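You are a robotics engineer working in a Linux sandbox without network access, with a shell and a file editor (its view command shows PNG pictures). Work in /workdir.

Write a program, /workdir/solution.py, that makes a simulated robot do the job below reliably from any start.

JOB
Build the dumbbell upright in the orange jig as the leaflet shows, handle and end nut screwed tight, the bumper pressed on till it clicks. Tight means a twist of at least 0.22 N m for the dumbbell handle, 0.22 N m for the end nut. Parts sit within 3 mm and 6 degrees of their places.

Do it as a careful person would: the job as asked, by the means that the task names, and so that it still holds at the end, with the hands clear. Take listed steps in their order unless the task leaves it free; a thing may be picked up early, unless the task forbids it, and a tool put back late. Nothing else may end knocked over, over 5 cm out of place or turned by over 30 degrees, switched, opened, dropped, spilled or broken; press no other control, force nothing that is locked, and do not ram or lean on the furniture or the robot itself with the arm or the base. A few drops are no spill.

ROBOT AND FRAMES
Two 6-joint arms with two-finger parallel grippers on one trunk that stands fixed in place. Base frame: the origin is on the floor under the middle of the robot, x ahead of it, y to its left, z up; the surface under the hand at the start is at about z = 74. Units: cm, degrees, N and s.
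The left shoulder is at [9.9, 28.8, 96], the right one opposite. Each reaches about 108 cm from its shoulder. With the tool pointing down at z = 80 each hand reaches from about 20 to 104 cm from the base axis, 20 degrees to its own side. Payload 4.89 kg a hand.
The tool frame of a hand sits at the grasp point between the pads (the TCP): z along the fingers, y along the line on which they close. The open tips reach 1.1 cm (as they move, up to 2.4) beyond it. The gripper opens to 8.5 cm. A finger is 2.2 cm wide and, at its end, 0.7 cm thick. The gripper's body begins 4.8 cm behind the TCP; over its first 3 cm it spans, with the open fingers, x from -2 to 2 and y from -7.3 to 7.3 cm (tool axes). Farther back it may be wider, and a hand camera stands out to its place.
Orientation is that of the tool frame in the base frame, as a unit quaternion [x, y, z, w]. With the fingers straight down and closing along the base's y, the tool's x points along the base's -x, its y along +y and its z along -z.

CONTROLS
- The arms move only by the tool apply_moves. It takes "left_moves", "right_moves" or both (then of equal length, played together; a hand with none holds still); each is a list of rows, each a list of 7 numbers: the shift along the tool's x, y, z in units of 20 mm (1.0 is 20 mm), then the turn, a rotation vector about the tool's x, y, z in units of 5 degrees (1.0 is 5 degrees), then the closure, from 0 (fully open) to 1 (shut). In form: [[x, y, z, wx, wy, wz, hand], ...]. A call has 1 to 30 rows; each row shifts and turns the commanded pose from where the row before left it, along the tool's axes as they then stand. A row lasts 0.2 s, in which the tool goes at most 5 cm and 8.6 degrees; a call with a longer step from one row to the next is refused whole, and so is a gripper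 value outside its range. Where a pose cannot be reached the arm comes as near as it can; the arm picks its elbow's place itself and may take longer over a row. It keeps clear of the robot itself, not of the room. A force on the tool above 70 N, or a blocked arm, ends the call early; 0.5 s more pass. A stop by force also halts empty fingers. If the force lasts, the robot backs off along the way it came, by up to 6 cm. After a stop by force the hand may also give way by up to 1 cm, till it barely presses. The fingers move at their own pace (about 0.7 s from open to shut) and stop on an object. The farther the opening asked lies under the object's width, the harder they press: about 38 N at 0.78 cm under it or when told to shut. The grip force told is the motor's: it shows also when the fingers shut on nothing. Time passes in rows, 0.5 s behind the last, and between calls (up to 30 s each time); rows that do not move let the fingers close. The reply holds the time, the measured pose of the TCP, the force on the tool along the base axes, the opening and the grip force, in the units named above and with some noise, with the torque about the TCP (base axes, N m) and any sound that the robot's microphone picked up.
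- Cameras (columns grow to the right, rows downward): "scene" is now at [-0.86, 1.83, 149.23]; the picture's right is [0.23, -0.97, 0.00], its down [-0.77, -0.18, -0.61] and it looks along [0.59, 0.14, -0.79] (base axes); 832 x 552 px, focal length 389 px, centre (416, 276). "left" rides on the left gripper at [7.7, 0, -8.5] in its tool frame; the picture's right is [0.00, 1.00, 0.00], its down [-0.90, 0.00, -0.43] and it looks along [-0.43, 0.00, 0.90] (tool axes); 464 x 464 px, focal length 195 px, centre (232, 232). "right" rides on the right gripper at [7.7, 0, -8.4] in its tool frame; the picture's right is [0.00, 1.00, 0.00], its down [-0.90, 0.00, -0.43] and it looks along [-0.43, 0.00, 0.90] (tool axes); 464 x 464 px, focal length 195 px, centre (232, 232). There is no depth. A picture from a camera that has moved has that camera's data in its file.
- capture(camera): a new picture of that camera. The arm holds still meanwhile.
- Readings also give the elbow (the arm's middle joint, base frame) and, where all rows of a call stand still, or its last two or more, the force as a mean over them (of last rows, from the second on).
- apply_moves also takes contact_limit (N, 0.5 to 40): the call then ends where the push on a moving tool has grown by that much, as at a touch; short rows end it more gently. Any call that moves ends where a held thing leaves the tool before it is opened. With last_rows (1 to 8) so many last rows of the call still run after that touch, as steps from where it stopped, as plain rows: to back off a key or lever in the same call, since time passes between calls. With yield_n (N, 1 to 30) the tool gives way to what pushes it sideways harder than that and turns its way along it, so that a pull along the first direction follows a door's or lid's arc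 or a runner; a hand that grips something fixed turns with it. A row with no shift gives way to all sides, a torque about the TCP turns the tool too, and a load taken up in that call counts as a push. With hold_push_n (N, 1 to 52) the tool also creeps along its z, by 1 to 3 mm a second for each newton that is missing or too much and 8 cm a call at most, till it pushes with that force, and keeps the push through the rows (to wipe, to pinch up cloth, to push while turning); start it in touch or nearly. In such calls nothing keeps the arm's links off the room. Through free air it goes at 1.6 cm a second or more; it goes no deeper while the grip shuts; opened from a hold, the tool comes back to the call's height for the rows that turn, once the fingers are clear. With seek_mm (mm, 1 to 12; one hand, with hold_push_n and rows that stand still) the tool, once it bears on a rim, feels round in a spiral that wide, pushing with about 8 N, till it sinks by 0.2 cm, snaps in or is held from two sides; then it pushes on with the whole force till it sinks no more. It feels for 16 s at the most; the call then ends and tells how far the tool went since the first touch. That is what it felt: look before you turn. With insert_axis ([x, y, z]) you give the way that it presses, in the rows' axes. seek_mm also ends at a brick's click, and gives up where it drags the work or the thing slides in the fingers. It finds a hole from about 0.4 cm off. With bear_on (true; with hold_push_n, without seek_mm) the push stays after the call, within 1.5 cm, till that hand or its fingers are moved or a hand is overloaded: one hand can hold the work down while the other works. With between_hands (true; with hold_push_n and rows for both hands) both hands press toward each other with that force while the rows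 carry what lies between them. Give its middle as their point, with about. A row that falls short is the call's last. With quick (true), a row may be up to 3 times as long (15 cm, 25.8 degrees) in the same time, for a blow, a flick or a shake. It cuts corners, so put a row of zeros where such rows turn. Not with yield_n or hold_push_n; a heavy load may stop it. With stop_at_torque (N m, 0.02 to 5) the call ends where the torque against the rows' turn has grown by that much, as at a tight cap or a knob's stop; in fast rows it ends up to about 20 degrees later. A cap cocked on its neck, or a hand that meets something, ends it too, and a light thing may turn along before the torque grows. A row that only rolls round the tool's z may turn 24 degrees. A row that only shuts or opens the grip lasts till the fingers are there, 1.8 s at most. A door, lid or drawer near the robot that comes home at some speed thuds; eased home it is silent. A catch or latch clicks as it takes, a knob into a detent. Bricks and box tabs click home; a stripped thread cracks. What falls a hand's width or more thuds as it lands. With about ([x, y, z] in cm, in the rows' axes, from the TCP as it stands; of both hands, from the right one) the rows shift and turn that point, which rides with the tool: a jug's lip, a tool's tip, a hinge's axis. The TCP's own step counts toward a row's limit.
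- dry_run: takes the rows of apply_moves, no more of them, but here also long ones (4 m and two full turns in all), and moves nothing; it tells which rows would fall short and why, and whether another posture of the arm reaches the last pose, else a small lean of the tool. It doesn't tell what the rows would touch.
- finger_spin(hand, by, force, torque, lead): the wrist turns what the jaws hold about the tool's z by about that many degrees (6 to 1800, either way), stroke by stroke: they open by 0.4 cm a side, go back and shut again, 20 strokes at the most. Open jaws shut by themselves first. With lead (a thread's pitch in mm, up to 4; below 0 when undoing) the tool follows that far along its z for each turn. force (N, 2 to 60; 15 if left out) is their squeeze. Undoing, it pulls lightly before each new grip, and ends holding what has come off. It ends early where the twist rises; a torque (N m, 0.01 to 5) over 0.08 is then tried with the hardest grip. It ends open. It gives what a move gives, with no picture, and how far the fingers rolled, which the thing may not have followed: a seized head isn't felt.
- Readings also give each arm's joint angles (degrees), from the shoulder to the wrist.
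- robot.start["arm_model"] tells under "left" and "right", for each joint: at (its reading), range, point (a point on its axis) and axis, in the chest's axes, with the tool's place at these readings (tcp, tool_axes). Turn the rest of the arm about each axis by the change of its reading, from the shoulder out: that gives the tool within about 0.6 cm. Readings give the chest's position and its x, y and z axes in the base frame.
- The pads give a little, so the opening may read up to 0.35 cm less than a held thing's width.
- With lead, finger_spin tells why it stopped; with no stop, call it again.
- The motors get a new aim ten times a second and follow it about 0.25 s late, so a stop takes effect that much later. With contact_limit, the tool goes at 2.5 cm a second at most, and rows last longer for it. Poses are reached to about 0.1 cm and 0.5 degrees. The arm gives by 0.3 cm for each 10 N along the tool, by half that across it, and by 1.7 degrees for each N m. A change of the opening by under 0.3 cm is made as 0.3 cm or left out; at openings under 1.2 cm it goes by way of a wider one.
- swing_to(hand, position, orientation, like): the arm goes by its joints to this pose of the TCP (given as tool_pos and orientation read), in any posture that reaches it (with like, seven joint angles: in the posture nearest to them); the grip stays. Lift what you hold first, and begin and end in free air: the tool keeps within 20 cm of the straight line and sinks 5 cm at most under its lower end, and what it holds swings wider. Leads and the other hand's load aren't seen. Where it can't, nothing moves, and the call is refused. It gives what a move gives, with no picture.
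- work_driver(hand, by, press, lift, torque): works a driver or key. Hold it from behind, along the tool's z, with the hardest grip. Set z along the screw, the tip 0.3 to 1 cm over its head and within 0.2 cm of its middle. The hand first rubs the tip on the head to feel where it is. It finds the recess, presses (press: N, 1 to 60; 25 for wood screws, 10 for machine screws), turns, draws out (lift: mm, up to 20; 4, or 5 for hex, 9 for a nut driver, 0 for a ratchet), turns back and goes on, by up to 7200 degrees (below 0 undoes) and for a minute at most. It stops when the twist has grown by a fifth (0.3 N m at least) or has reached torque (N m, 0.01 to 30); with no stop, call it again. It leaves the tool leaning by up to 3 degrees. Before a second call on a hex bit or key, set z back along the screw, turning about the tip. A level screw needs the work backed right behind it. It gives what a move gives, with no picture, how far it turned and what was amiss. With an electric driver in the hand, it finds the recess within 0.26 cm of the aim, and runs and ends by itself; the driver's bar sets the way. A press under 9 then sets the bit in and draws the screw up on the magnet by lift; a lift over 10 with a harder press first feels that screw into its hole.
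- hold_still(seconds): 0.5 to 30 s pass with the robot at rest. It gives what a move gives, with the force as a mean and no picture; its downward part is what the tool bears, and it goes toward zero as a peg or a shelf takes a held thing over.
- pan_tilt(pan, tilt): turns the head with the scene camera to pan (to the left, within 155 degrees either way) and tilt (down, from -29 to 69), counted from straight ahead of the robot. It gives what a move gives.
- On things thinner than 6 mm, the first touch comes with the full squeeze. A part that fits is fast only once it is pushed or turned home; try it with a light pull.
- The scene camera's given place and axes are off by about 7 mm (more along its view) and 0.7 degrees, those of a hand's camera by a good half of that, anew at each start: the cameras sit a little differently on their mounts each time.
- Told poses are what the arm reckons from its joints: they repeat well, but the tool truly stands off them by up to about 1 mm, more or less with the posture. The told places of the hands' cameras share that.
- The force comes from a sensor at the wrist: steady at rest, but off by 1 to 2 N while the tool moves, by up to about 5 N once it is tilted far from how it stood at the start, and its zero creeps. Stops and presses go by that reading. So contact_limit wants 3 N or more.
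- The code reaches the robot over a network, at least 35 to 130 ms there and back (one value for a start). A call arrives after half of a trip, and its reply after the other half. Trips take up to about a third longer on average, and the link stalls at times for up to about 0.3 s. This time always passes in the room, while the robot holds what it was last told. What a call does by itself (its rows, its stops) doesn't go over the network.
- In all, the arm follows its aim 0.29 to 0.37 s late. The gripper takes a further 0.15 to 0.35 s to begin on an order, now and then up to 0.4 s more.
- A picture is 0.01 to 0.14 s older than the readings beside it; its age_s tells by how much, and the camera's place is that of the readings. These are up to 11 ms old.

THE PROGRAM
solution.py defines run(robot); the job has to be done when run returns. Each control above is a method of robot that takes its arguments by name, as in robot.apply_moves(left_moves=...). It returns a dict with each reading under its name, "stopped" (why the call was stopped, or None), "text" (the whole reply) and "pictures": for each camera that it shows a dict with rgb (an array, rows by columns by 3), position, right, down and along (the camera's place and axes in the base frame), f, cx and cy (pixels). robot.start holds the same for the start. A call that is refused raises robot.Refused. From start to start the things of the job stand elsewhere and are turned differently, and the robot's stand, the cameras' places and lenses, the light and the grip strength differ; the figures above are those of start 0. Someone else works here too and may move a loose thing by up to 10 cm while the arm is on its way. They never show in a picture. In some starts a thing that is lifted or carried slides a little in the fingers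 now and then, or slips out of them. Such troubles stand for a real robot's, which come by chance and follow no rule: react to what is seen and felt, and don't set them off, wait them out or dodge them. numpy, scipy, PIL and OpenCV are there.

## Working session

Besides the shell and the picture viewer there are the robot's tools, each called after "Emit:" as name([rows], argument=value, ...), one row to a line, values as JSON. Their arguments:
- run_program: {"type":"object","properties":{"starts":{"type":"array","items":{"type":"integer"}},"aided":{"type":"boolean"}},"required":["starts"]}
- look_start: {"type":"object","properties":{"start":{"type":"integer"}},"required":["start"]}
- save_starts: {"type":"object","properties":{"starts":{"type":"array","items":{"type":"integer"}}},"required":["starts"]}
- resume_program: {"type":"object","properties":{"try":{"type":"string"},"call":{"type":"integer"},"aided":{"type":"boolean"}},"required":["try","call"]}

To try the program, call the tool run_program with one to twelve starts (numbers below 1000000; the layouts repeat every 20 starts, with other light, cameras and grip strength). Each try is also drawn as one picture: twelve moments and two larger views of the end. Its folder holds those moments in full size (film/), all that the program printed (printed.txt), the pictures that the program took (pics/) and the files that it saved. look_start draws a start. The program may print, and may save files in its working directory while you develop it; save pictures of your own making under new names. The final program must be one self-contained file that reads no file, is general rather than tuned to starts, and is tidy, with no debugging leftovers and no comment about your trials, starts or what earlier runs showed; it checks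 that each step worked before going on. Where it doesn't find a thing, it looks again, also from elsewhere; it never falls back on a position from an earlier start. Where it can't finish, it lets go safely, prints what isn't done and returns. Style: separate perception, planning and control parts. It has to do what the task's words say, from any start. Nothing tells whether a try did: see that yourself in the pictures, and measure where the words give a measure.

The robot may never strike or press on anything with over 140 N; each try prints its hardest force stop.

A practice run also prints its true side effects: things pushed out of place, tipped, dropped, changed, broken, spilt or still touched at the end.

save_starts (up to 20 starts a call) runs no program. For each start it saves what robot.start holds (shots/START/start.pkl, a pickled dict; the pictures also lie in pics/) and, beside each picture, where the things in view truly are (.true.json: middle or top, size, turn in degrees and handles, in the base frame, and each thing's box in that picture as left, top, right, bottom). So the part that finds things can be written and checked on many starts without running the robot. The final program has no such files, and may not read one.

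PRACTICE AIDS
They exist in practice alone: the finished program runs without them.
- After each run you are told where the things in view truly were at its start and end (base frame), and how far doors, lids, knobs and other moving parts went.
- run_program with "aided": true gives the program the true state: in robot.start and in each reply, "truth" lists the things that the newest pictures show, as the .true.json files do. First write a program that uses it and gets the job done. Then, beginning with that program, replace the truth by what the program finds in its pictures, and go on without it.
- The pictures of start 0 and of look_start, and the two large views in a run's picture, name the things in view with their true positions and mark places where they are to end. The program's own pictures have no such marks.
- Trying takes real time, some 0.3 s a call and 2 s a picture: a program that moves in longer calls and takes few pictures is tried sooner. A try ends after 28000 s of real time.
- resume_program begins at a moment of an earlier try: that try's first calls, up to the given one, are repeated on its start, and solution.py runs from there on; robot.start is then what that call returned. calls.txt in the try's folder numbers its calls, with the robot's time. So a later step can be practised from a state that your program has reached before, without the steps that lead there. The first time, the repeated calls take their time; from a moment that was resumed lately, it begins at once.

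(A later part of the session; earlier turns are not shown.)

```bash
cd /workdir && cat src/11_measuring.py src/20_planning.py
```

```text
# ---- measuring things by their edges ----

# A body's state: (x, y, z of its underside, yaw, lean about x, lean about y, growth of its outline)
ON_TABLE = np.array([2.0, 2.0, 1e-3, 20.0, 1e-3, 1e-3, 0.08])
IN_HAND = np.array([0.3, 0.3, 0.1, 3.0, 3.0, 3.0, 0.02])
ANYHOW = np.array([2.0, 2.0, 1.0, 20.0, 15.0, 15.0, 0.02])
Fit = namedtuple('Fit', 'state quality')


def ring_edges(radius, z, count=48, wall=0.0):
    """Edge points (x, y, z, outward x, outward y, height of the wall below that may show)."""
    outward = unit(np.arange(count) * 360 / count)
    return np.column_stack([lifted(radius * outward, z), outward, np.full(count, wall)])


def hexagon_edges(flats, z):
    outward = np.repeat(unit(np.arange(0, 360, 60)), 8, 0)
    along = np.tile(np.linspace(-0.21, 0.21, 8), 6)[:, None] * outward[:, ::-1] * [-1, 1]
    return np.column_stack([lifted(flats * (outward / 2 + along), z), outward, np.zeros(len(outward))])


def part_edges(kind):
    if kind == 'stud':
        return ring_edges(TIP_RADIUS, HEAD_LENGTH, 32)
    if kind == 'boss':
        return ring_edges(BOSS_RADIUS, NUT_LENGTH, 48)
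    shape = SHAPES[kind]
    if kind in DISCS:
        return np.vstack([ring_edges(shape.radius - 0.05, shape.height - 0.05, 64),
                          ring_edges(HUB_RADIUS, shape.height, 32)])
    if kind == 'bumper':
        return ring_edges(shape.radius, shape.height - 0.08, wall=shape.height - 0.12)
    if kind == 'handle':
        return np.vstack([ring_edges(COLLAR[2], COLLAR[1] - 0.05), ring_edges(TIP_RADIUS + 0.03, shape.height, 24)])
    return hexagon_edges((HEX_FLATS + HEX_FACE_FLATS) / 2, shape.height - 0.05)


def body_axes(state):
    return (Rotation.from_rotvec([state[4], state[5], 0], degrees=True)
            * Rotation.from_rotvec([0, 0, state[3]], degrees=True)).as_matrix()


def edges_in_view(view, edges, state):
    """The points and tangents of a body's edges; where a wall shows, those of its foot."""
    axes, outward = body_axes(state), lifted(edges[:, 3:5], 0.0)
    points = state[:3] + (edges[:, :3] + state[6] * outward) @ axes.T
    facing = np.clip(((view.position - points) * (outward @ axes.T)).sum(1), 0, 1)
    return points - (facing * edges[:, 5])[:, None] * axes[:, 2], np.cross(UP, outward) @ axes.T


def seek_edges(view, image, points, tangents, reach):
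    """For each point the strongest edge within `reach` pixels across it: place, normal and strength."""
    pixels = view.project(points)
    along = view.project(points + 0.01 * tangents) - pixels
    along /= np.maximum(length(along), 1e-9)[:, None]
    across, steps = along[:, ::-1] * [1, -1], np.arange(-reach - 2, reach + 2.01, 0.25)
    profile = 0
    for offset in (-1.2, 0, 1.2):
        at = (pixels + offset * along)[:, None] + across[:, None] * steps[:, None]
        profile = profile + np.atleast_3d(cv2.remap(image, at.astype(np.float32), None, cv2.INTER_CUBIC)) / 3
    slope = 4 * length(gaussian_filter1d(profile, 2.8, axis=1, order=1))
    peak, rows = slope[:, 8:-8].argmax(1) + 8, np.arange(len(points))
    before, top, after = slope[rows, peak - 1], slope[rows, peak], slope[rows, peak + 1]
    shift = steps[peak] + 0.125 * np.clip((before - after) / np.minimum(before - 2 * top + after, -1e-6), -1, 1)
    usable = (view.sample(view.seen, points) > 0.99) & (top >= before) & (top >= after) & (top > 2.0)
    return pixels + across * shift[:, None], across, top * usable


def fit_edges(views, images, model, start, spread, reaches):
    """Adjusts the unknowns till model(unknowns, view) lies on the pictures' edges.  `spread` is their prior."""
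    scaled, nudges = np.zeros(len(start)), np.eye(len(start)) * 1e-4
    for reach in reaches:
        found = [seek_edges(view, image, *model(start + scaled * spread, view), reach)
                 for view, image in zip(views, images)]

        def residuals(x):
            return np.concatenate([((view.project(model(start + x * spread, view)[0]) - at) * across).sum(1)[power > 0]
                                   for view, (at, across, power) in zip(views, found)])
        misses = residuals(scaled)
        slopes = np.stack([residuals(scaled + nudge) - misses for nudge in nudges], 1) / 1e-4
        step = np.zeros(len(start))
        for tolerance in np.geomspace(reach, max(0.3, reach / 5), 6):
            weighted = slopes.T / (1 + ((misses + slopes @ step) / tolerance) ** 2)
            step = -np.linalg.solve(weighted @ slopes + 0.1 * np.eye(len(start)), weighted @ misses + 0.1 * scaled)
        scaled, misses = scaled + step, misses + slopes @ step
    state = start + scaled * spread
    in_view = sum((view.sample(view.seen, model(state, view)[0]) > 0.99).sum() for view in views)
    return Fit(state, (np.abs(misses) < 0.6).sum() / max(in_view, 20))


def measure(view, kind, start, spread, reaches=(5, 3, 2, 1.5)):
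    """Fits a part's edges from a first guess at its state."""
    edges, start, image = part_edges(kind), np.array(start, float), view.rgb
    if kind in DISCS:
        # the near rim fades into the side wall, so only the far rim and the hub are used
        toward = (view.position - start[:3]) @ body_axes(start)
        edges = edges[(edges[:, 3:5] @ toward[:2] < SHAPES[kind].radius) | (length(edges[:, :2]) < HUB_RADIUS + 0.1)]
        image = 2 * view.maps['chroma']
    if kind in ('head', 'nut'):
        image = 250 * view.maps['magenta']
    return fit_edges([view], [image], lambda state, view: edges_in_view(view, edges, state), start, spread, reaches)


def hexagon_yaw(view, xy):
    """The direction of a flat of the head or the nut on the table."""
    corners, flats = 2.0 * unit(np.arange(30, 390, 60)), 2.15 * unit(np.arange(0, 360, 60))
    probes = [('plain', lifted(corners, 1.65), 1.0), ('plain', lifted(flats, 1.65), -1.0)]
    return view.best_match(probes, with_yaws(xy[None], np.arange(0, 60, 5)), (0.2, 0.2, 4))[0][2]


def measure_lying_handle(view, part):
    """Fits the sides and ends of the black grip."""
    side = patch(np.linspace(GRIP[0] + 0.4, GRIP[1] - 0.4, 16), (-1, 1), 0)
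    ends = patch(GRIP[:2], np.linspace(-0.5, 0.5, 7), 0)

    def model(state, view):
        axis, middle = lifted(unit(state[2]), 0.0), lifted(state[:2], TABLE + SOCKET[2])
        aside = np.cross(axis, view.position - middle)
        aside /= length(aside)
        toward, radius = np.cross(aside, axis), GRIP[2] + state[3]
        points = [(side[:, :1] - HANDLE_BALANCE) * axis + side[:, 1:2] * radius * aside,
                  (ends[:, :1] - HANDLE_BALANCE) * axis
                  + radius * (np.sin(ends[:, 1:2]) * aside + np.cos(ends[:, 1:2]) * toward)]
        return middle + np.vstack(points), np.vstack([np.tile(axis, (len(side), 1)), np.tile(aside, (len(ends), 1))])
    along = with_yaws(part.at + np.arange(-1.5, 1.6, 0.1)[:, None] * unit(part.yaw), [part.yaw])
    top = patch(np.linspace(*GRIP[:2], 20), (-0.6, 0, 0.6), 1.2) + [-HANDLE_BALANCE, 0, SOCKET[2]]
    light = view.share('light', placed(top, along))[0]
    return fit_edges([view], [view.rgb], model, np.r_[along[np.argmin(light)], 0.0],
                     np.array([1.0, 1.0, 8.0, 0.1]), (5, 3, 2))


def measure_on_table(view, part):
    """Refines the place of a part that was found in this view, if its edges fit."""
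    if part.lying:
        state, part.score = measure_lying_handle(view, part)
        yaw = state[2]
    else:
        yaw = hexagon_yaw(view, part.at) if part.kind in ('head', 'nut') else 0.0
        state, part.score = measure(view, part.kind, [*part.at, TABLE, yaw, 0, 0, 0], ON_TABLE)
        yaw = state[3]
    if part.score > 0.45 and part.kind == 'head':
        tip = measure(view, 'stud', [*state[:6], 0], ON_TABLE, (4, 3, 2, 1.5))
        state = tip.state if tip.quality > 0.6 else state
    if part.score > 0.45:
        part.at, part.yaw = state[:2], yaw
    return part.score > 0.45


def follow_parts(view, world):
    """Brings the known parts that this close view shows up to date.  Returns those that it measured."""
    measured, seen = [], view.seen.copy()
    for part in sorted(world.parts, key=lambda part: (part.kind in PLAIN_KINDS, part.kind == 'handle')):
        probes, here = part_probes(part), np.array([[*part.at, part.yaw]])
        if length(part.at - view.position[:2]) > 24:
            continue
        near = part.at + level_grid((-2.4, -2.4), (2.5, 2.5), 0.4)
        places = with_yaws(near, part.yaw + np.arange(-16, 17, 4)) if part.lying else view.bearings(near)
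        place, score = view.best_match(probes, places, (0.4, 0.4, 3 * part.lying))
        bare, shown = view.share('table', placed(probes[0][1], here))
        if score > 0.5 and view.share('table', placed(probes[0][1], place[None]))[1][0] > 0.85:
            part.at, part.yaw = place[:2], place[2] if part.lying else part.yaw
            if measure_on_table(view, part):
                measured.append(part)
        elif shown[0] > 0.85 and bare[0] > 0.7:
            world.parts.remove(part)
            continue
        if part.kind == 'handle':
            view.hide_cylinders(outline(part), 0.0)
    view.seen = seen
    return measured


def find_tabs(views, jig, pocket_yaw):
    """The direction of the jig's two bolting tabs; they stand off two opposite flats of the pocket."""
    probes = [('orange', patch((-5.9, -5.1, 5.1, 5.9), (-0.7, 0.7), 0.4), 1.0)]
    places = with_yaws(jig[None], pocket_yaw + np.arange(0, 180, 60))
    return places[np.argmax(sum(view.match(probes, places) for view in views)), 2]


def calibrate(views, jig):
    """From views of the empty jig: the camera's mount, the jig's state, and how well the edges fit."""
    rim, pocket = ring_edges(JIG_RADIUS, JIG_HEIGHT, 72), hexagon_edges(POCKET_FLATS, JIG_HEIGHT - 0.03)
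    spots = [(view, find_jig(view, level_grid(jig - 5, jig + 5, 0.4))) for view in views]
    spots = [(view, view.project(lifted(xy, TABLE + JIG_HEIGHT / 2))) for view, xy in spots if xy is not None]
    if len(spots) < 4:
        raise Trouble('the jig is not in view')
    views = [view for view, _ in spots]
    images = [view.rgb for view in views]

    def model_of(edges):
        def model(unknowns, view):
            view.correct(unknowns[7:])
            return edges_in_view(view, edges, unknowns[:7])
        return model

    def centres(x):
        for view in views:
            view.correct(x[2:])
        return np.concatenate([view.project(lifted(x[:2], TABLE + JIG_HEIGHT / 2)) - spot for view, spot in spots]
                              + [3 * x[2:]])
    rough = least_squares(centres, np.r_[jig, np.zeros(6)], loss='soft_l1').x
    spread = np.array([1, 1, 0.1, 1e-3, 1e-3, 1e-3, 0.005, 0.4, 0.4, 0.5, 0.5, 0.5, 0.5])
    state = fit_edges(views, images, model_of(rim), np.r_[rough[:2], TABLE, np.zeros(4), rough[2:]],
                      spread, (7, 4, 2)).state

    def pocket_strength(yaw):
        return sum(seek_edges(view, view.rgb, *model_of(pocket)(np.r_[state[:3], yaw, state[4:]], view), 1)[2].sum()
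                   for view in views)
    state[3], spread[3] = max(np.arange(0, 60, 3), key=pocket_strength), 5.0
    fit = fit_edges(views, images, model_of(np.vstack([rim, pocket])), state, spread, (3, 2, 1.5))
    return fit.state[7:], fit.state[:7], fit.quality


# ======================================================================================
# Planning
# ======================================================================================

SIDES = {'left': 1, 'right': -1}
ARM_BASE = np.array([6.0, 42.0, 96.0])
UPPER_ARM, FOREARM, WRIST_LINK, TOOL_LENGTH, WRIST_OFFSET = 42.5, 39.2, 10.0, 24.2, 13.4
UP = np.array([0.0, 0.0, 1.0])
LOOK_DISTANCE, CARRY_LIFT = 9.0, 4.8
CLEAR_HEIGHT = TABLE + 31.0

Posture = namedtuple('Posture', 'ok heading stretch roll shoulder elbow forearm_end wrist hand')


def park_pose(side):
    return np.array([36.0, 36.0 * SIDES[side], 120.0, 0.0, 0.0])


def tool_axes(poses):
    """The tool's axes (as columns) at these poses."""
    yaw, pitch = np.radians(poses[..., 3]), np.radians(poses[..., 4])
    c, s, cp, sp = np.cos(yaw), np.sin(yaw), np.cos(pitch), np.sin(pitch)
    return np.stack([np.stack([-c * cp, -s * cp, sp], -1), np.stack([-s, c, 0 * c], -1),
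                     np.stack([-c * sp, -s * sp, -cp], -1)], -1)


def backed(poses, distance):
    """Poses drawn back along the tool's axis."""
    poses = np.array(poses, float)
    poses[..., :3] -= distance * tool_axes(poses)[..., 2]
    return poses


def raised(poses, distance):
    return poses + np.array([0, 0, distance, 0, 0])


def posture(side, poses):
    """The elbow-up posture of an arm at each of these poses."""
    poses = np.atleast_2d(poses)
    sign, axes = SIDES[side], tool_axes(poses)
    base = ARM_BASE * [1, sign, 1]
    hand = poses[:, :3] - TOOL_LENGTH * axes[:, :, 2]
    level = hand[:, :2] - base[:2]
    heading = bearing(level) + sign * np.degrees(np.arcsin(WRIST_OFFSET / np.maximum(length(level), WRIST_OFFSET)))
    ahead, aside = lifted(unit(heading), 0.0), lifted(unit(heading + 90), 0.0)
    link = np.cross(axes[:, :, 2], aside)
    bend = np.maximum(length(link), 1e-6)
    link /= bend[:, None]
    wrist = hand - WRIST_LINK * link
    out, up = ((wrist - base) * ahead).sum(1), wrist[:, 2] - base[2]
    stretch = np.hypot(out, up)
    slope = np.arctan2(up, out) + np.arccos(
        np.clip((UPPER_ARM ** 2 + stretch ** 2 - FOREARM ** 2) / (2 * UPPER_ARM * stretch), -1, 1))
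    elbow = base + UPPER_ARM * (np.cos(slope)[:, None] * ahead + np.sin(slope)[:, None] * UP)
    roll = np.degrees(np.arctan2(-(link * axes[:, :, 1]).sum(1), -(link * axes[:, :, 0]).sum(1)))
    ok = (stretch < 80.6) & (stretch > 22) & (bend > 0.5) & (np.abs(roll) < 166) & ((link * ahead).sum(1) > 0.2)
    return Posture(ok, heading, stretch, roll, base - sign * WRIST_OFFSET * aside, elbow,
                   wrist + sign * WRIST_OFFSET * aside, wrist, hand)


def heading_at(side, xy):
    """The yaw at which a hand over this place has its last joint in the middle of its range."""
    return float(posture(side, np.array([*xy, TABLE, 0.0, 0.0])).heading[0])


def between(a, b, count):
    return [a + (b - a) * t for t in np.linspace(0, 1, count)]


def finger_spheres(opening):
    """The fingers as spheres (x, y, z, radius) in the tool frame."""
    half, tip = opening / 2, tip_reach(opening)
    one = [(x, half + out, tip - back, radius) for out, back, radius, xs in
           ((0.38, 0.4, 0.4, (-0.75, 0, 0.75)), (0.45, 1.2, 0.5, (-0.65, 0.65)), (0.7, 2.3, 0.8, (-0.5, 0.5)),
            (1.0, 3.6, 1.2, (-0.4, 0.4)), (1.4, 5.2, 1.7, (0,))) for x in xs]
    one += [(0, 3.3 + 0.25 * opening, -6.5, 2.2), (0, 3.5 + 0.12 * opening, -9.0, 2.4)]
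    return np.array([(x, side * y, z, radius) for x, y, z, radius in one for side in (1, -1)])


HAND_SPHERES = np.array([(0, 0, -7.6, 2.8), (0, 0, -9.5, 4.0), (0, 0, -12.5, 4.4), (0, 0, -15.5, 4.6),
                         (0, 0, -19.0, 4.8), (8.2, 0, -10.0, 3.4), (5.0, 0, -12.5, 3.0)])


def body_spheres(side, poses, opening, load=None):
    """Centres (per pose) and radii of spheres that cover hand, load and arm."""
    poses = np.atleast_2d(poses)
    arm = posture(side, poses)
    tool = np.concatenate([finger_spheres(opening), HAND_SPHERES] + ([] if load is None else [load]))
    centres = poses[:, None, :3] + np.einsum('nij,kj->nki', tool_axes(poses), tool[:, :3])
    links = (between(arm.hand, arm.wrist, 3) + between(arm.wrist, arm.forearm_end, 4)[1:]
             + between(arm.forearm_end, arm.elbow, 9)[1:])
    return (np.concatenate([centres, np.stack(links, 1)], 1),
            np.concatenate([tool[:, 3], np.full(len(links), 6.0)]))


def arm_cover(side, pose, opening, load=None):
    """Spheres that cover all that a camera may see of an arm."""
    centres, radii = body_spheres(side, pose, opening, load)
    arm = posture(side, pose)
    offset = arm.shoulder[0] - ARM_BASE * [1, SIDES[side], 1]
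    upper = between(arm.shoulder[0] - offset, arm.shoulder[0], 3) + between(arm.shoulder[0], arm.elbow[0] + offset, 8)
    return np.vstack([centres[0], upper, arm.elbow]), np.r_[radii * 1.3 + 0.1, np.full(len(upper) + 1, 10.0)]


def load_spheres(part, pose):
    """A part on the table as spheres in the frame of a tool that grips it at this pose."""
    shape = SHAPES[part.kind]
    if part.kind == 'handle':
        along = np.arange(1.9, shape.height, 1.7)
        radii = np.where(along < COLLAR[1] + 0.5, shape.radius, 0.9)
        if part.lying:
            centres = lifted(part.at + (along - HANDLE_BALANCE)[:, None] * unit(part.yaw), TABLE + SOCKET[2])
        else:
            centres = lifted(np.tile(part.at, (len(along), 1)), TABLE + along)
    else:
        radius = shape.height / 2
        rim = part.at + (shape.radius - radius) * unit(np.arange(0, 360, 30))
        centres = lifted(np.vstack([rim, part.at]), TABLE + radius)
        radii = np.full(len(centres), radius)
    return np.column_stack([(centres - pose[:3]) @ tool_axes(pose), radii])


class Space:
    """The free space for one arm, with or without certain parts, and with the tower as it is or will be."""

    def __init__(self, world, side, without=None, built=None):
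        self.world, self.side = world, side
        loose = [c for part in world.parts if part is not without for c in outline(part)]
        self.cylinders = np.array(loose + [(x, y, r + 0.3, top) for x, y, r, top in world.tower(built)])
        other = 'left' if side == 'right' else 'right'
        self.other_arm = body_spheres(other, park_pose(other), 8.5)[0][0, -20:]

    def leaflet_gap(self, points):
        x, y, angle = self.world.leaflet
        offset, height = points[..., :2] - [x, y], points[..., 2] - TABLE
        depth, slant = offset @ unit(angle), np.hypot(LEAFLET_LEAN, LEAFLET_HEIGHT)
        across = np.maximum.reduce([(height * LEAFLET_LEAN - depth * LEAFLET_HEIGHT) / slant,
                                    depth - LEAFLET_DEPTH, height - LEAFLET_HEIGHT])
        along = np.abs(offset @ unit(angle + 90)) - LEAFLET_WIDTH / 2
        return corner_gap(across, along)

    def clearance(self, poses, opening, load=None):
        """The least gap to anything at each pose; very negative where the arm can't take the pose."""
        centres, radii = body_spheres(self.side, poses, opening, load)
        level = length(centres[:, :, None, :2] - self.cylinders[:, :2]) - self.cylinders[:, 2]
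        gap = corner_gap(level, centres[:, :, None, 2] - self.cylinders[:, 3]).min(2)
        gap = np.minimum(gap, self.leaflet_gap(centres) - np.where(radii > 1, 1.2, 0.5))
        gap = np.minimum(gap, length(centres[:, :, None] - self.other_arm).min(2) - 7.0)
        gap = np.minimum(gap, np.where(radii > 2, centres[..., 2] - TABLE, np.inf))
        return np.where(posture(self.side, poses).ok, (gap - radii - 0.5 * (radii > 2)).min(1), -50.0)

    def approach_clearance(self, poses, opening, load=None):
        """The least gap at each pose, on the way to it along the tool's axis, and on the lift from it."""
        ways = [backed(poses, LOOK_DISTANCE * t) for t in (0, 0.15, 0.5, 1)] + [raised(poses, CARRY_LIFT)]
        return np.min([self.clearance(way, opening, load) for way in ways], 0)

    def overhang(self, poses):
        """How far the wrist stands out beyond the far or side edges of the table, where walls may be."""
        arm = posture(self.side, poses)
        points = np.stack([arm.hand[:, :2], arm.forearm_end[:, :2]])
        points[..., 0] = np.maximum(points[..., 0], self.world.jig[0])
        return np.maximum(4.0 - self.world.inside_table(points), 0).max(0)

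    def route(self, start, goal, opening, load=None):
        """The poses to pass on a free way from start to goal; a load is kept low for as long as may be."""
        need = min(1.2, self.clearance(np.array([start, goal]), opening, load).min() - 0.15)
        if need < -10:
            raise Trouble('a pose is out of reach')
        high = max(start[2], goal[2], CLEAR_HEIGHT if load is None else CLEAR_HEIGHT + max(load[:, 2].max() - 2, 0))
        a, b = start[:3], goal[:3]
        ways = [[a, b]] + [[a, lifted(a[:2], z), lifted(b[:2], z), b] for z in np.linspace(max(a[2], b[2]), high, 4)]
        for via in [a[:2], b[:2], *table_grid(self.world, 7.0, 6.0)]:
            ways.append([a, lifted(via, a[2]), lifted(via, b[2]), b])
            ways.append([a, lifted(via, a[2]), lifted(via, high), lifted(b[:2], high), b])
            ways.append([a, lifted(a[:2], high), lifted(via, high), lifted(via, b[2]), b])
        ways = [np.array(way) for way in ways]
        for way in sorted(ways, key=lambda way: self.way_cost(way, load is not None)):
            for poses in turning_ways(way, start, goal):
                if self.clearance(sample_way(poses), opening, load).min() >= need:
                    return poses[1:]
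        raise Trouble('no free way for the arm')

    def way_cost(self, way, loaded):
        legs = length(np.diff(way, axis=0))
        cost = legs.sum() + 6.0 * (legs > 0.1).sum()
        if loaded:
            points = np.array([p for a, b in zip(way, way[1:]) for p in between(a, b, 5)[1::2]])
            exposed = np.maximum(18 - self.world.inside_table(points[:, :2]), 0)
            exposed += np.maximum(16 - self.leaflet_gap(lifted(points[:, :2], TABLE)), 0)
            fall = np.maximum(points[:, 2] - TABLE - 7, 0)
            cost += (np.repeat(legs, 2) / 2 * fall * (0.25 + 0.04 * exposed)).sum()
        return cost


def corner_gap(a, b):
    """The distance to a solid whose two bounding faces are a and b away (negative inside)."""
    return np.hypot(np.maximum(a, 0), np.maximum(b, 0)) + np.minimum(np.maximum(a, b), 0)


def table_grid(world, spacing, margin):
    grid = level_grid(world.table.min(0), world.table.max(0), spacing)
    return grid[world.inside_table(grid) > margin]


def turning_ways(way, start, goal):
    """Poses along a way of points: turning all along it, or on one leg only."""
    way = way[np.r_[True, length(np.diff(way, axis=0)) > 0.1]]
    if len(way) < 3:
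        return [np.array([start, goal])]
    run = np.r_[0, np.cumsum(length(np.diff(way, axis=0)))]
    shares = [run / run[-1]]
    if np.abs(goal[3:] - start[3:]).max() > 15:
        shares += [np.arange(len(way)) > leg for leg in range(len(way) - 1)]
    return [np.column_stack([way, start[3:] + np.outer(share, goal[3:] - start[3:])]) for share in shares]


def sample_way(poses):
    samples = []
    for a, b in zip(poses, poses[1:]):
        samples += between(a, b, 2 + int(max(length(b[:3] - a[:3]) / 1.5, np.abs(b[3:] - a[3:]).max() / 8)))
    return np.array(samples)
```

```bash
cd /workdir && cat src/21_choices.py src/30_control.py
```

```text
# ---- choosing grasps and places ----

Grasp = namedtuple('Grasp', 'part side pose opening gap cost')
# how far above the table the finger tips grip each kind; the head and the upright handle go by their studs
TIP_HEIGHT = {'head': 2.6, 'handle': COLLAR[1] + 0.3, 'nut': 0.3, 'bumper': 0.35}
HANDLE_TILT = 45.0      # the lying handle is taken at this pitch and stood up at the opposite one
HANDLE_DEPTH = 1.1      # how far beyond the TCP its axis then lies
LOOK_ASIDE = 7.7        # how far past the stud a part is held, so that the camera is right over the stud
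LEAST_GAP = 0.05


def grasp_pose(part, yaw, pitch):
    pose = np.array([*part.at, TABLE, yaw, pitch])
    if part.lying:
        return backed(raised(pose, SOCKET[2]), HANDLE_DEPTH)
    tips = TIP_HEIGHT.get(part.kind, 0.15) + 1.1 * abs(np.sin(np.radians(pitch)))
    return backed(raised(pose, tips), tip_reach(grip_width(part)))


def grasp_openings(part):
    """The openings with which a part may be approached, the better first."""
    if part.kind in ('head', 'handle'):
        return [5.4, 4.6]
    return [grip_width(part) + 1.7, grip_width(part) + 0.9]


def is_covered(world, part):
    """Whether the lying handle reaches over this part."""
    return any(length(part.at - [x, y]) < SHAPES[part.kind].radius + radius - 0.25
               for other in world.parts if other.lying and other is not part for x, y, radius, _ in outline(other))


def best_grasp(world, side, part, pitches=(0.0,), built=None, without=None):
    """The best grasp of this arm on a part at one of these pitches, or None."""
    if is_covered(world, part):
        return None
    heading = heading_at(side, part.at)
    if part.lying:
        turns = [0] if any(pitches) else [0, 180]
        yaws = heading + wrap(part.yaw + np.array(turns) - heading)
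    elif part.kind == 'nut':
        yaws = heading + wrap(part.yaw + np.arange(30, 390, 60) - heading)
    else:
        yaws = heading + np.arange(-150, 151, 10)
    poses = np.array([grasp_pose(part, yaw, pitch) for yaw in yaws for pitch in pitches])
    space, arm = Space(world, side, without or part, built), posture(side, poses)
    liked_roll = 70 if part.kind in ('handle', 'nut') and not part.lying else 0
    effort = (np.abs(arm.roll - liked_roll) / 60 + np.abs(poses[:, 4]) / 10 + np.maximum(arm.stretch - 76, 0) / 2
              + space.overhang(poses) / 3)
    best = None
    for rank, opening in enumerate(grasp_openings(part)):
        gap = space.approach_clearance(poses, opening)
        cost = effort + 2.0 * rank + 8 * np.maximum(0.8 - gap, 0) + 0.7 * np.maximum(2.5 - gap, 0)
        i = np.argmin(np.where(gap > LEAST_GAP, cost, np.inf))
        if gap[i] > LEAST_GAP and (best is None or cost[i] < best.cost):
            best = Grasp(part, side, poses[i], opening, gap[i], cost[i])
    return best


def station(world, side, step, liked_yaws=None):
    """The pose in which this arm holds part number `step` over its stud, or None if it can't work there."""
    part, heading = Part(LEAFLET_ORDER[step], world.jig), heading_at(side, world.jig)
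    space = Space(world, side, built=step)
    for yaw in heading + np.array([0, 40, -40, 80, -80]) if liked_yaws is None else liked_yaws:
        held = grasp_pose(part, yaw, 0.0)
        pose = raised(held, stud_tip(step) + 1.5 - TABLE)
        poses = np.array([pose, beside(pose), raised(pose, 2.0)])
        if (space.clearance(poses, grip_width(part), load_spheres(part, held)).min() > 0.6
                and posture(side, poses).stretch.max() < 79.5):
            return pose
    return None


def beside(pose):
    return pose + np.array([*(LOOK_ASIDE * unit(pose[3])), 0, 0, 0])


def station_yaws(world, side, part, pose):
    """Yaws at which to bring a part, gripped at this pose, to the jig, the better first."""
    heading, roll = heading_at(side, world.jig), posture(side, pose).roll[0]
    if part.kind == 'head':
        yaws = heading + wrap(pose[3] - part.yaw + world.jig_yaw + np.arange(0, 360, 60) - heading)
    else:
        yaws = heading + np.arange(-140, 141, 20)
    liked = heading + (np.clip(roll, 60, 140) if part.kind in ('handle', 'nut') else np.clip(roll, -40, 40))
    return yaws[np.argsort(np.abs(yaws - liked))]


def direct_grasp(world, part, step, sides, built=None, without=None):
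    """The best upright grasp on a part by an arm that can also fit it as number `step`, or None."""
    grasps = [best_grasp(world, side, part, built=built, without=without)
              for side in sides if station(world, side, step) is not None]
    return min(filter(None, grasps), key=lambda grasp: grasp.cost, default=None)


def easy_later(world, part, sides, without=None):
    """Whether a part can be taken with room to spare once the handle stands in the jig."""
    step = len(LEAFLET_ORDER) - 1 - LEAFLET_ORDER[::-1].index(part.kind)
    grasp = direct_grasp(world, part, step, sides, built=step, without=without)
    return grasp is not None and grasp.gap > 0.3


def stand_up_grasp(world, handle, sides, without=None):
    grasps = [best_grasp(world, side, handle, (HANDLE_TILT,), without=without) for side in sides]
    return min((grasp for grasp in grasps if grasp and grasp.gap > 0.3), key=lambda grasp: grasp.cost, default=None)


def free_spots(world, part, start, room, avoid):
    """Places on the table with about this much free room round them, the better first."""
    grid = table_grid(world, 2.5, 9.0)
    things = np.array([c for other in world.parts if other is not part for c in outline(other)]
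                      + world.tower() + [(*xy, 3.0, TABLE) for xy in avoid])
    free = (length(grid[:, None] - things[:, :2]) - things[:, 2]).min(1)
    leaflet = Space(world, 'left').leaflet_gap(lifted(grid, TABLE))
    to_jig = length(grid - world.jig)
    cost = (0.15 * length(grid - start) + 0.2 * np.abs(to_jig - 20) + 3.0 * np.maximum(room - free, 0)
            + 0.8 * np.maximum(20 - leaflet, 0) + 0.8 * np.maximum(20 - world.inside_table(grid), 0))
    usable = (free > 0.6 * room) & (leaflet > 7) & (to_jig > 12)
    return grid[usable][np.argsort(cost[usable])]


def set_down_pose(world, side, part, moved, pose, opening):
    """How the arm that grips `part` at `pose` sets it down as `moved`, or None."""
    heading, space = heading_at(side, moved.at), Space(world, side, part)
    if part.lying and moved.lying:
        poses = [grasp_pose(moved, heading + wrap(pose[3] + moved.yaw - part.yaw - heading), pose[4])]
    elif part.lying:
        poses = [backed([*moved.at, TABLE + HANDLE_BALANCE, heading + turn, -HANDLE_TILT], HANDLE_DEPTH)
                 for turn in (0, 25, -25, 50, -50)]
    else:
        roll = np.clip(posture(side, pose).roll[0], -90, 90)
        poses = [grasp_pose(moved, heading + roll + turn, pose[4]) for turn in (0, 30, -30, 60, -60)]
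    poses = np.array(poses)
    gap = np.minimum(space.approach_clearance(poses, opening), space.clearance(poses, opening, load_spheres(part, pose)))
    good = np.flatnonzero((gap > 1.0) & (space.overhang(poses) < 1))
    return poses[good[0]] if len(good) else None


def plan_move(world, grasp, suits, stand=False, avoid=()):
    """Where and how to set a gripped part down so that suits(moved part) holds: (moved part, pose) or None."""
    part = grasp.part
    room = 10.0 if part.kind == 'handle' else SHAPES[part.kind].radius + 4.5
    for xy in free_spots(world, part, part.at, room, avoid)[:150]:
        lying = part.lying and not stand
        for yaw in heading_at(grasp.side, xy) + np.array([60, -60, 90, -90, 20, -20] if lying else [0]):
            moved = Part(part.kind, xy, yaw, lying)
            pose = set_down_pose(world, grasp.side, part, moved, grasp.pose, grasp.opening)
            if pose is None:
                continue
            moved.yaw = part.yaw + pose[3] - grasp.pose[3]
            if suits(moved):
                return moved, pose
    return None


def calibration_poses(world, side):
    """Poses from which this arm's camera sees the jig from many sides."""
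    space, heading, poses = Space(world, side), heading_at(side, world.jig), []
    for turn, pitch, distance in ((-120, 0, 15), (-70, 0, 10), (-40, 20, 14), (0, 0, 13), (20, -25, 14),
                                  (60, 20, 12), (70, 0, 17), (120, 0, 11)):
        options = np.array([backed([*world.jig, TABLE + JIG_HEIGHT, heading + turn + more, pitch - lean], distance + up)
                            for lean in (0, 20, 35) for more in (0, 20, -20) for up in (0, 4)])
        good = np.flatnonzero(space.clearance(options, FULL_OPENING) > 2.5)
        if len(good):
            poses.append(options[good[0]])
    return poses


def search_poses(world, sides):
    """Arms and poses from which their cameras see the table, beginning round the jig."""
    places = sorted(table_grid(world, 18.0, 10.0), key=lambda xy: length(xy - world.jig))
    for xy in places:
        for side in sorted(sides, key=lambda side: -SIDES[side] * xy[1]):
            pose = np.array([*xy, CLEAR_HEIGHT, heading_at(side, xy), 0.0])
            if Space(world, side).clearance(pose, FULL_OPENING)[0] > 1.5:
                yield side, pose
                break


# ======================================================================================
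# Control
# ======================================================================================

SQUEEZE = 0.9           # how far under a part's width the fingers are told to go


@dataclass
class Hold:
    """A part in the fingers, with the grasp that took it and its spheres in the tool frame."""
    grasp: Grasp
    width: float
    load: np.ndarray


class Arm:
    """One arm with its gripper and camera.  Keeps track of the pose that it was last told."""

    def __init__(self, robot, side):
        self.robot, self.side = robot, side
        self.mount = np.zeros(6)        # the correction of the camera's mount
        self.offset = np.zeros(3)       # from the arm's own reckoning to the world's
        self.hold = None
        self.told_opening = FULL_OPENING
        self.read(robot.start)
        self.take_pose_as_told()

    def read(self, reply):
        side = self.side
        self.position = np.array(reply[side + '_tool_pos'], float) + self.offset
        self.axes = Rotation.from_quat(reply[side + '_orientation']).as_matrix()
        self.force = np.array(reply.get(side + '_mean force', reply[side + '_force']), float)
        self.torque = np.array(reply[side + '_ft_torque'], float)
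        self.opening = reply[side + '_opening']
        self.stopped = reply.get('stopped')
        self.heard = ' '.join(line for line in reply.get('text', '').lower().split('\n') if line.startswith('heard'))

    def take_pose_as_told(self):
        self.told_position, self.told_axes = self.position.copy(), self.axes.copy()
        yaw = bearing(self.axes[:2, 1]) - 90
        pitch = np.degrees(np.arctan2(self.axes[2, 0], -self.axes[2, 2]))
        self.pose = np.array([*self.position, yaw, pitch])
        heading = posture(self.side, self.pose).heading[0]
        self.pose[3] = heading + wrap(yaw - heading)

    def calibrate(self, mount, shift):
        self.mount, self.offset = mount, self.offset + shift
        self.position = self.position + shift
        self.take_pose_as_told()

    def row(self, shift=(0, 0, 0), turn=(0, 0, 0)):
        closure = np.clip(1 - self.told_opening / FULL_OPENING, 0, 1)
        return [float(v) for v in (*np.divide(shift, 2.0), *np.divide(turn, 5.0), closure)]

    def play(self, rows, **options):
        """Runs rows, in as many calls as they need.  True if nothing stopped them."""
        for first in range(0, len(rows), 30):
            try:
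                self.read(self.robot.apply_moves(**{self.side + '_moves': rows[first:first + 30]}, **options))
            except self.robot.Refused as refusal:
                self.take_pose_as_told()
                raise Trouble(f'a move was refused: {refusal}') from refusal
            if self.stopped:
                self.take_pose_as_told()
                return False
        return True

    def rows_to(self, goal, step, turn):
        start = np.array([*self.told_position, *self.pose[3:]])
        count = max(1, int(np.ceil(max(length(goal[:3] - start[:3]) / step, length(goal[3:] - start[3:]) / turn))))
        rows = []
        for pose in between(start, goal, count + 1)[1:]:
            axes = tool_axes(pose)
            rows.append(self.row((pose[:3] - self.told_position) @ self.told_axes,
                                 Rotation.from_matrix(self.told_axes.T @ axes).as_rotvec(degrees=True)))
            self.told_position, self.told_axes = pose[:3], axes
        self.pose = goal.copy()
        return rows

    def move(self, goal, step=4.5, turn=7.0, settle=0, **options):
        """Goes straight to a pose.  True if it got there, False if the call was stopped on the way."""
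        rows = self.rows_to(np.array(goal, float), step, turn)
        if not self.play(rows + [self.row()] * settle, **options):
            return False
        miss = self.position - self.told_position
        twist = Rotation.from_matrix(self.told_axes.T @ self.axes).as_rotvec()
        if length(miss) > 0.6 or length(twist) > 0.05:
            self.take_pose_as_told()
        elif settle:
            self.told_position = self.told_position + miss / 2
            self.told_axes = self.told_axes @ Rotation.from_rotvec(twist / 2).as_matrix()
        if length(miss) > 2.0:
            raise Trouble(f'the {self.side} arm fell short')
        return True

    def go(self, goal, **options):
        """A move through free air."""
        arrived = self.move(goal, **options)
        self.check_hold()
        if not arrived:
            raise Trouble(f'the {self.side} arm was stopped: {self.stopped}')

    def go_exactly(self, goal):
        for _ in range(3):
            self.go(goal, step=2.5, settle=1)
            if length(self.position[:2] - goal[:2]) < 0.05:
                return

    def touch(self, goal, limit=5.0):
        """Goes gently toward a pose.  True if something was touched on the way."""
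        arrived = self.move(goal, step=0.45, contact_limit=limit)
        self.check_hold()
        return not arrived

    def at_height(self, z):
        return np.array([*self.pose[:2], z, *self.pose[3:]])

    def set_opening(self, opening):
        self.told_opening = float(np.clip(opening, 0, FULL_OPENING))
        self.play([self.row()])

    def grip(self, width):
        """Shuts on something of this width.  True if it is there."""
        self.set_opening(width - SQUEEZE if width > 2 else 0.0)
        return self.holds(width)

    def holds(self, width):
        return -0.4 < self.opening - width < 0.3

    def check_hold(self):
        if self.hold and (not self.holds(self.hold.width) or 'left the tool' in (self.stopped or '')):
            kind, self.hold = self.hold.grasp.part.kind, None
            raise Trouble(f'the {kind} part slipped out of the fingers')

    def release(self, opening):
        self.hold = None
        self.set_opening(opening)

    def roll(self, degrees, rate, **options):
        """Turns about the tool's axis, clockwise seen from above, at this many degrees a row."""
        count = int(np.ceil(abs(degrees) / rate))
        done = self.play([self.row(turn=(0, 0, degrees / count))] * count, **options)
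        self.told_axes = self.told_axes @ Rotation.from_rotvec([0, 0, degrees * done], degrees=True).as_matrix()
        self.pose[3] -= degrees * done
        return done

    def picture(self):
        return self.robot.capture(camera=self.side)['pictures'][self.side]
```

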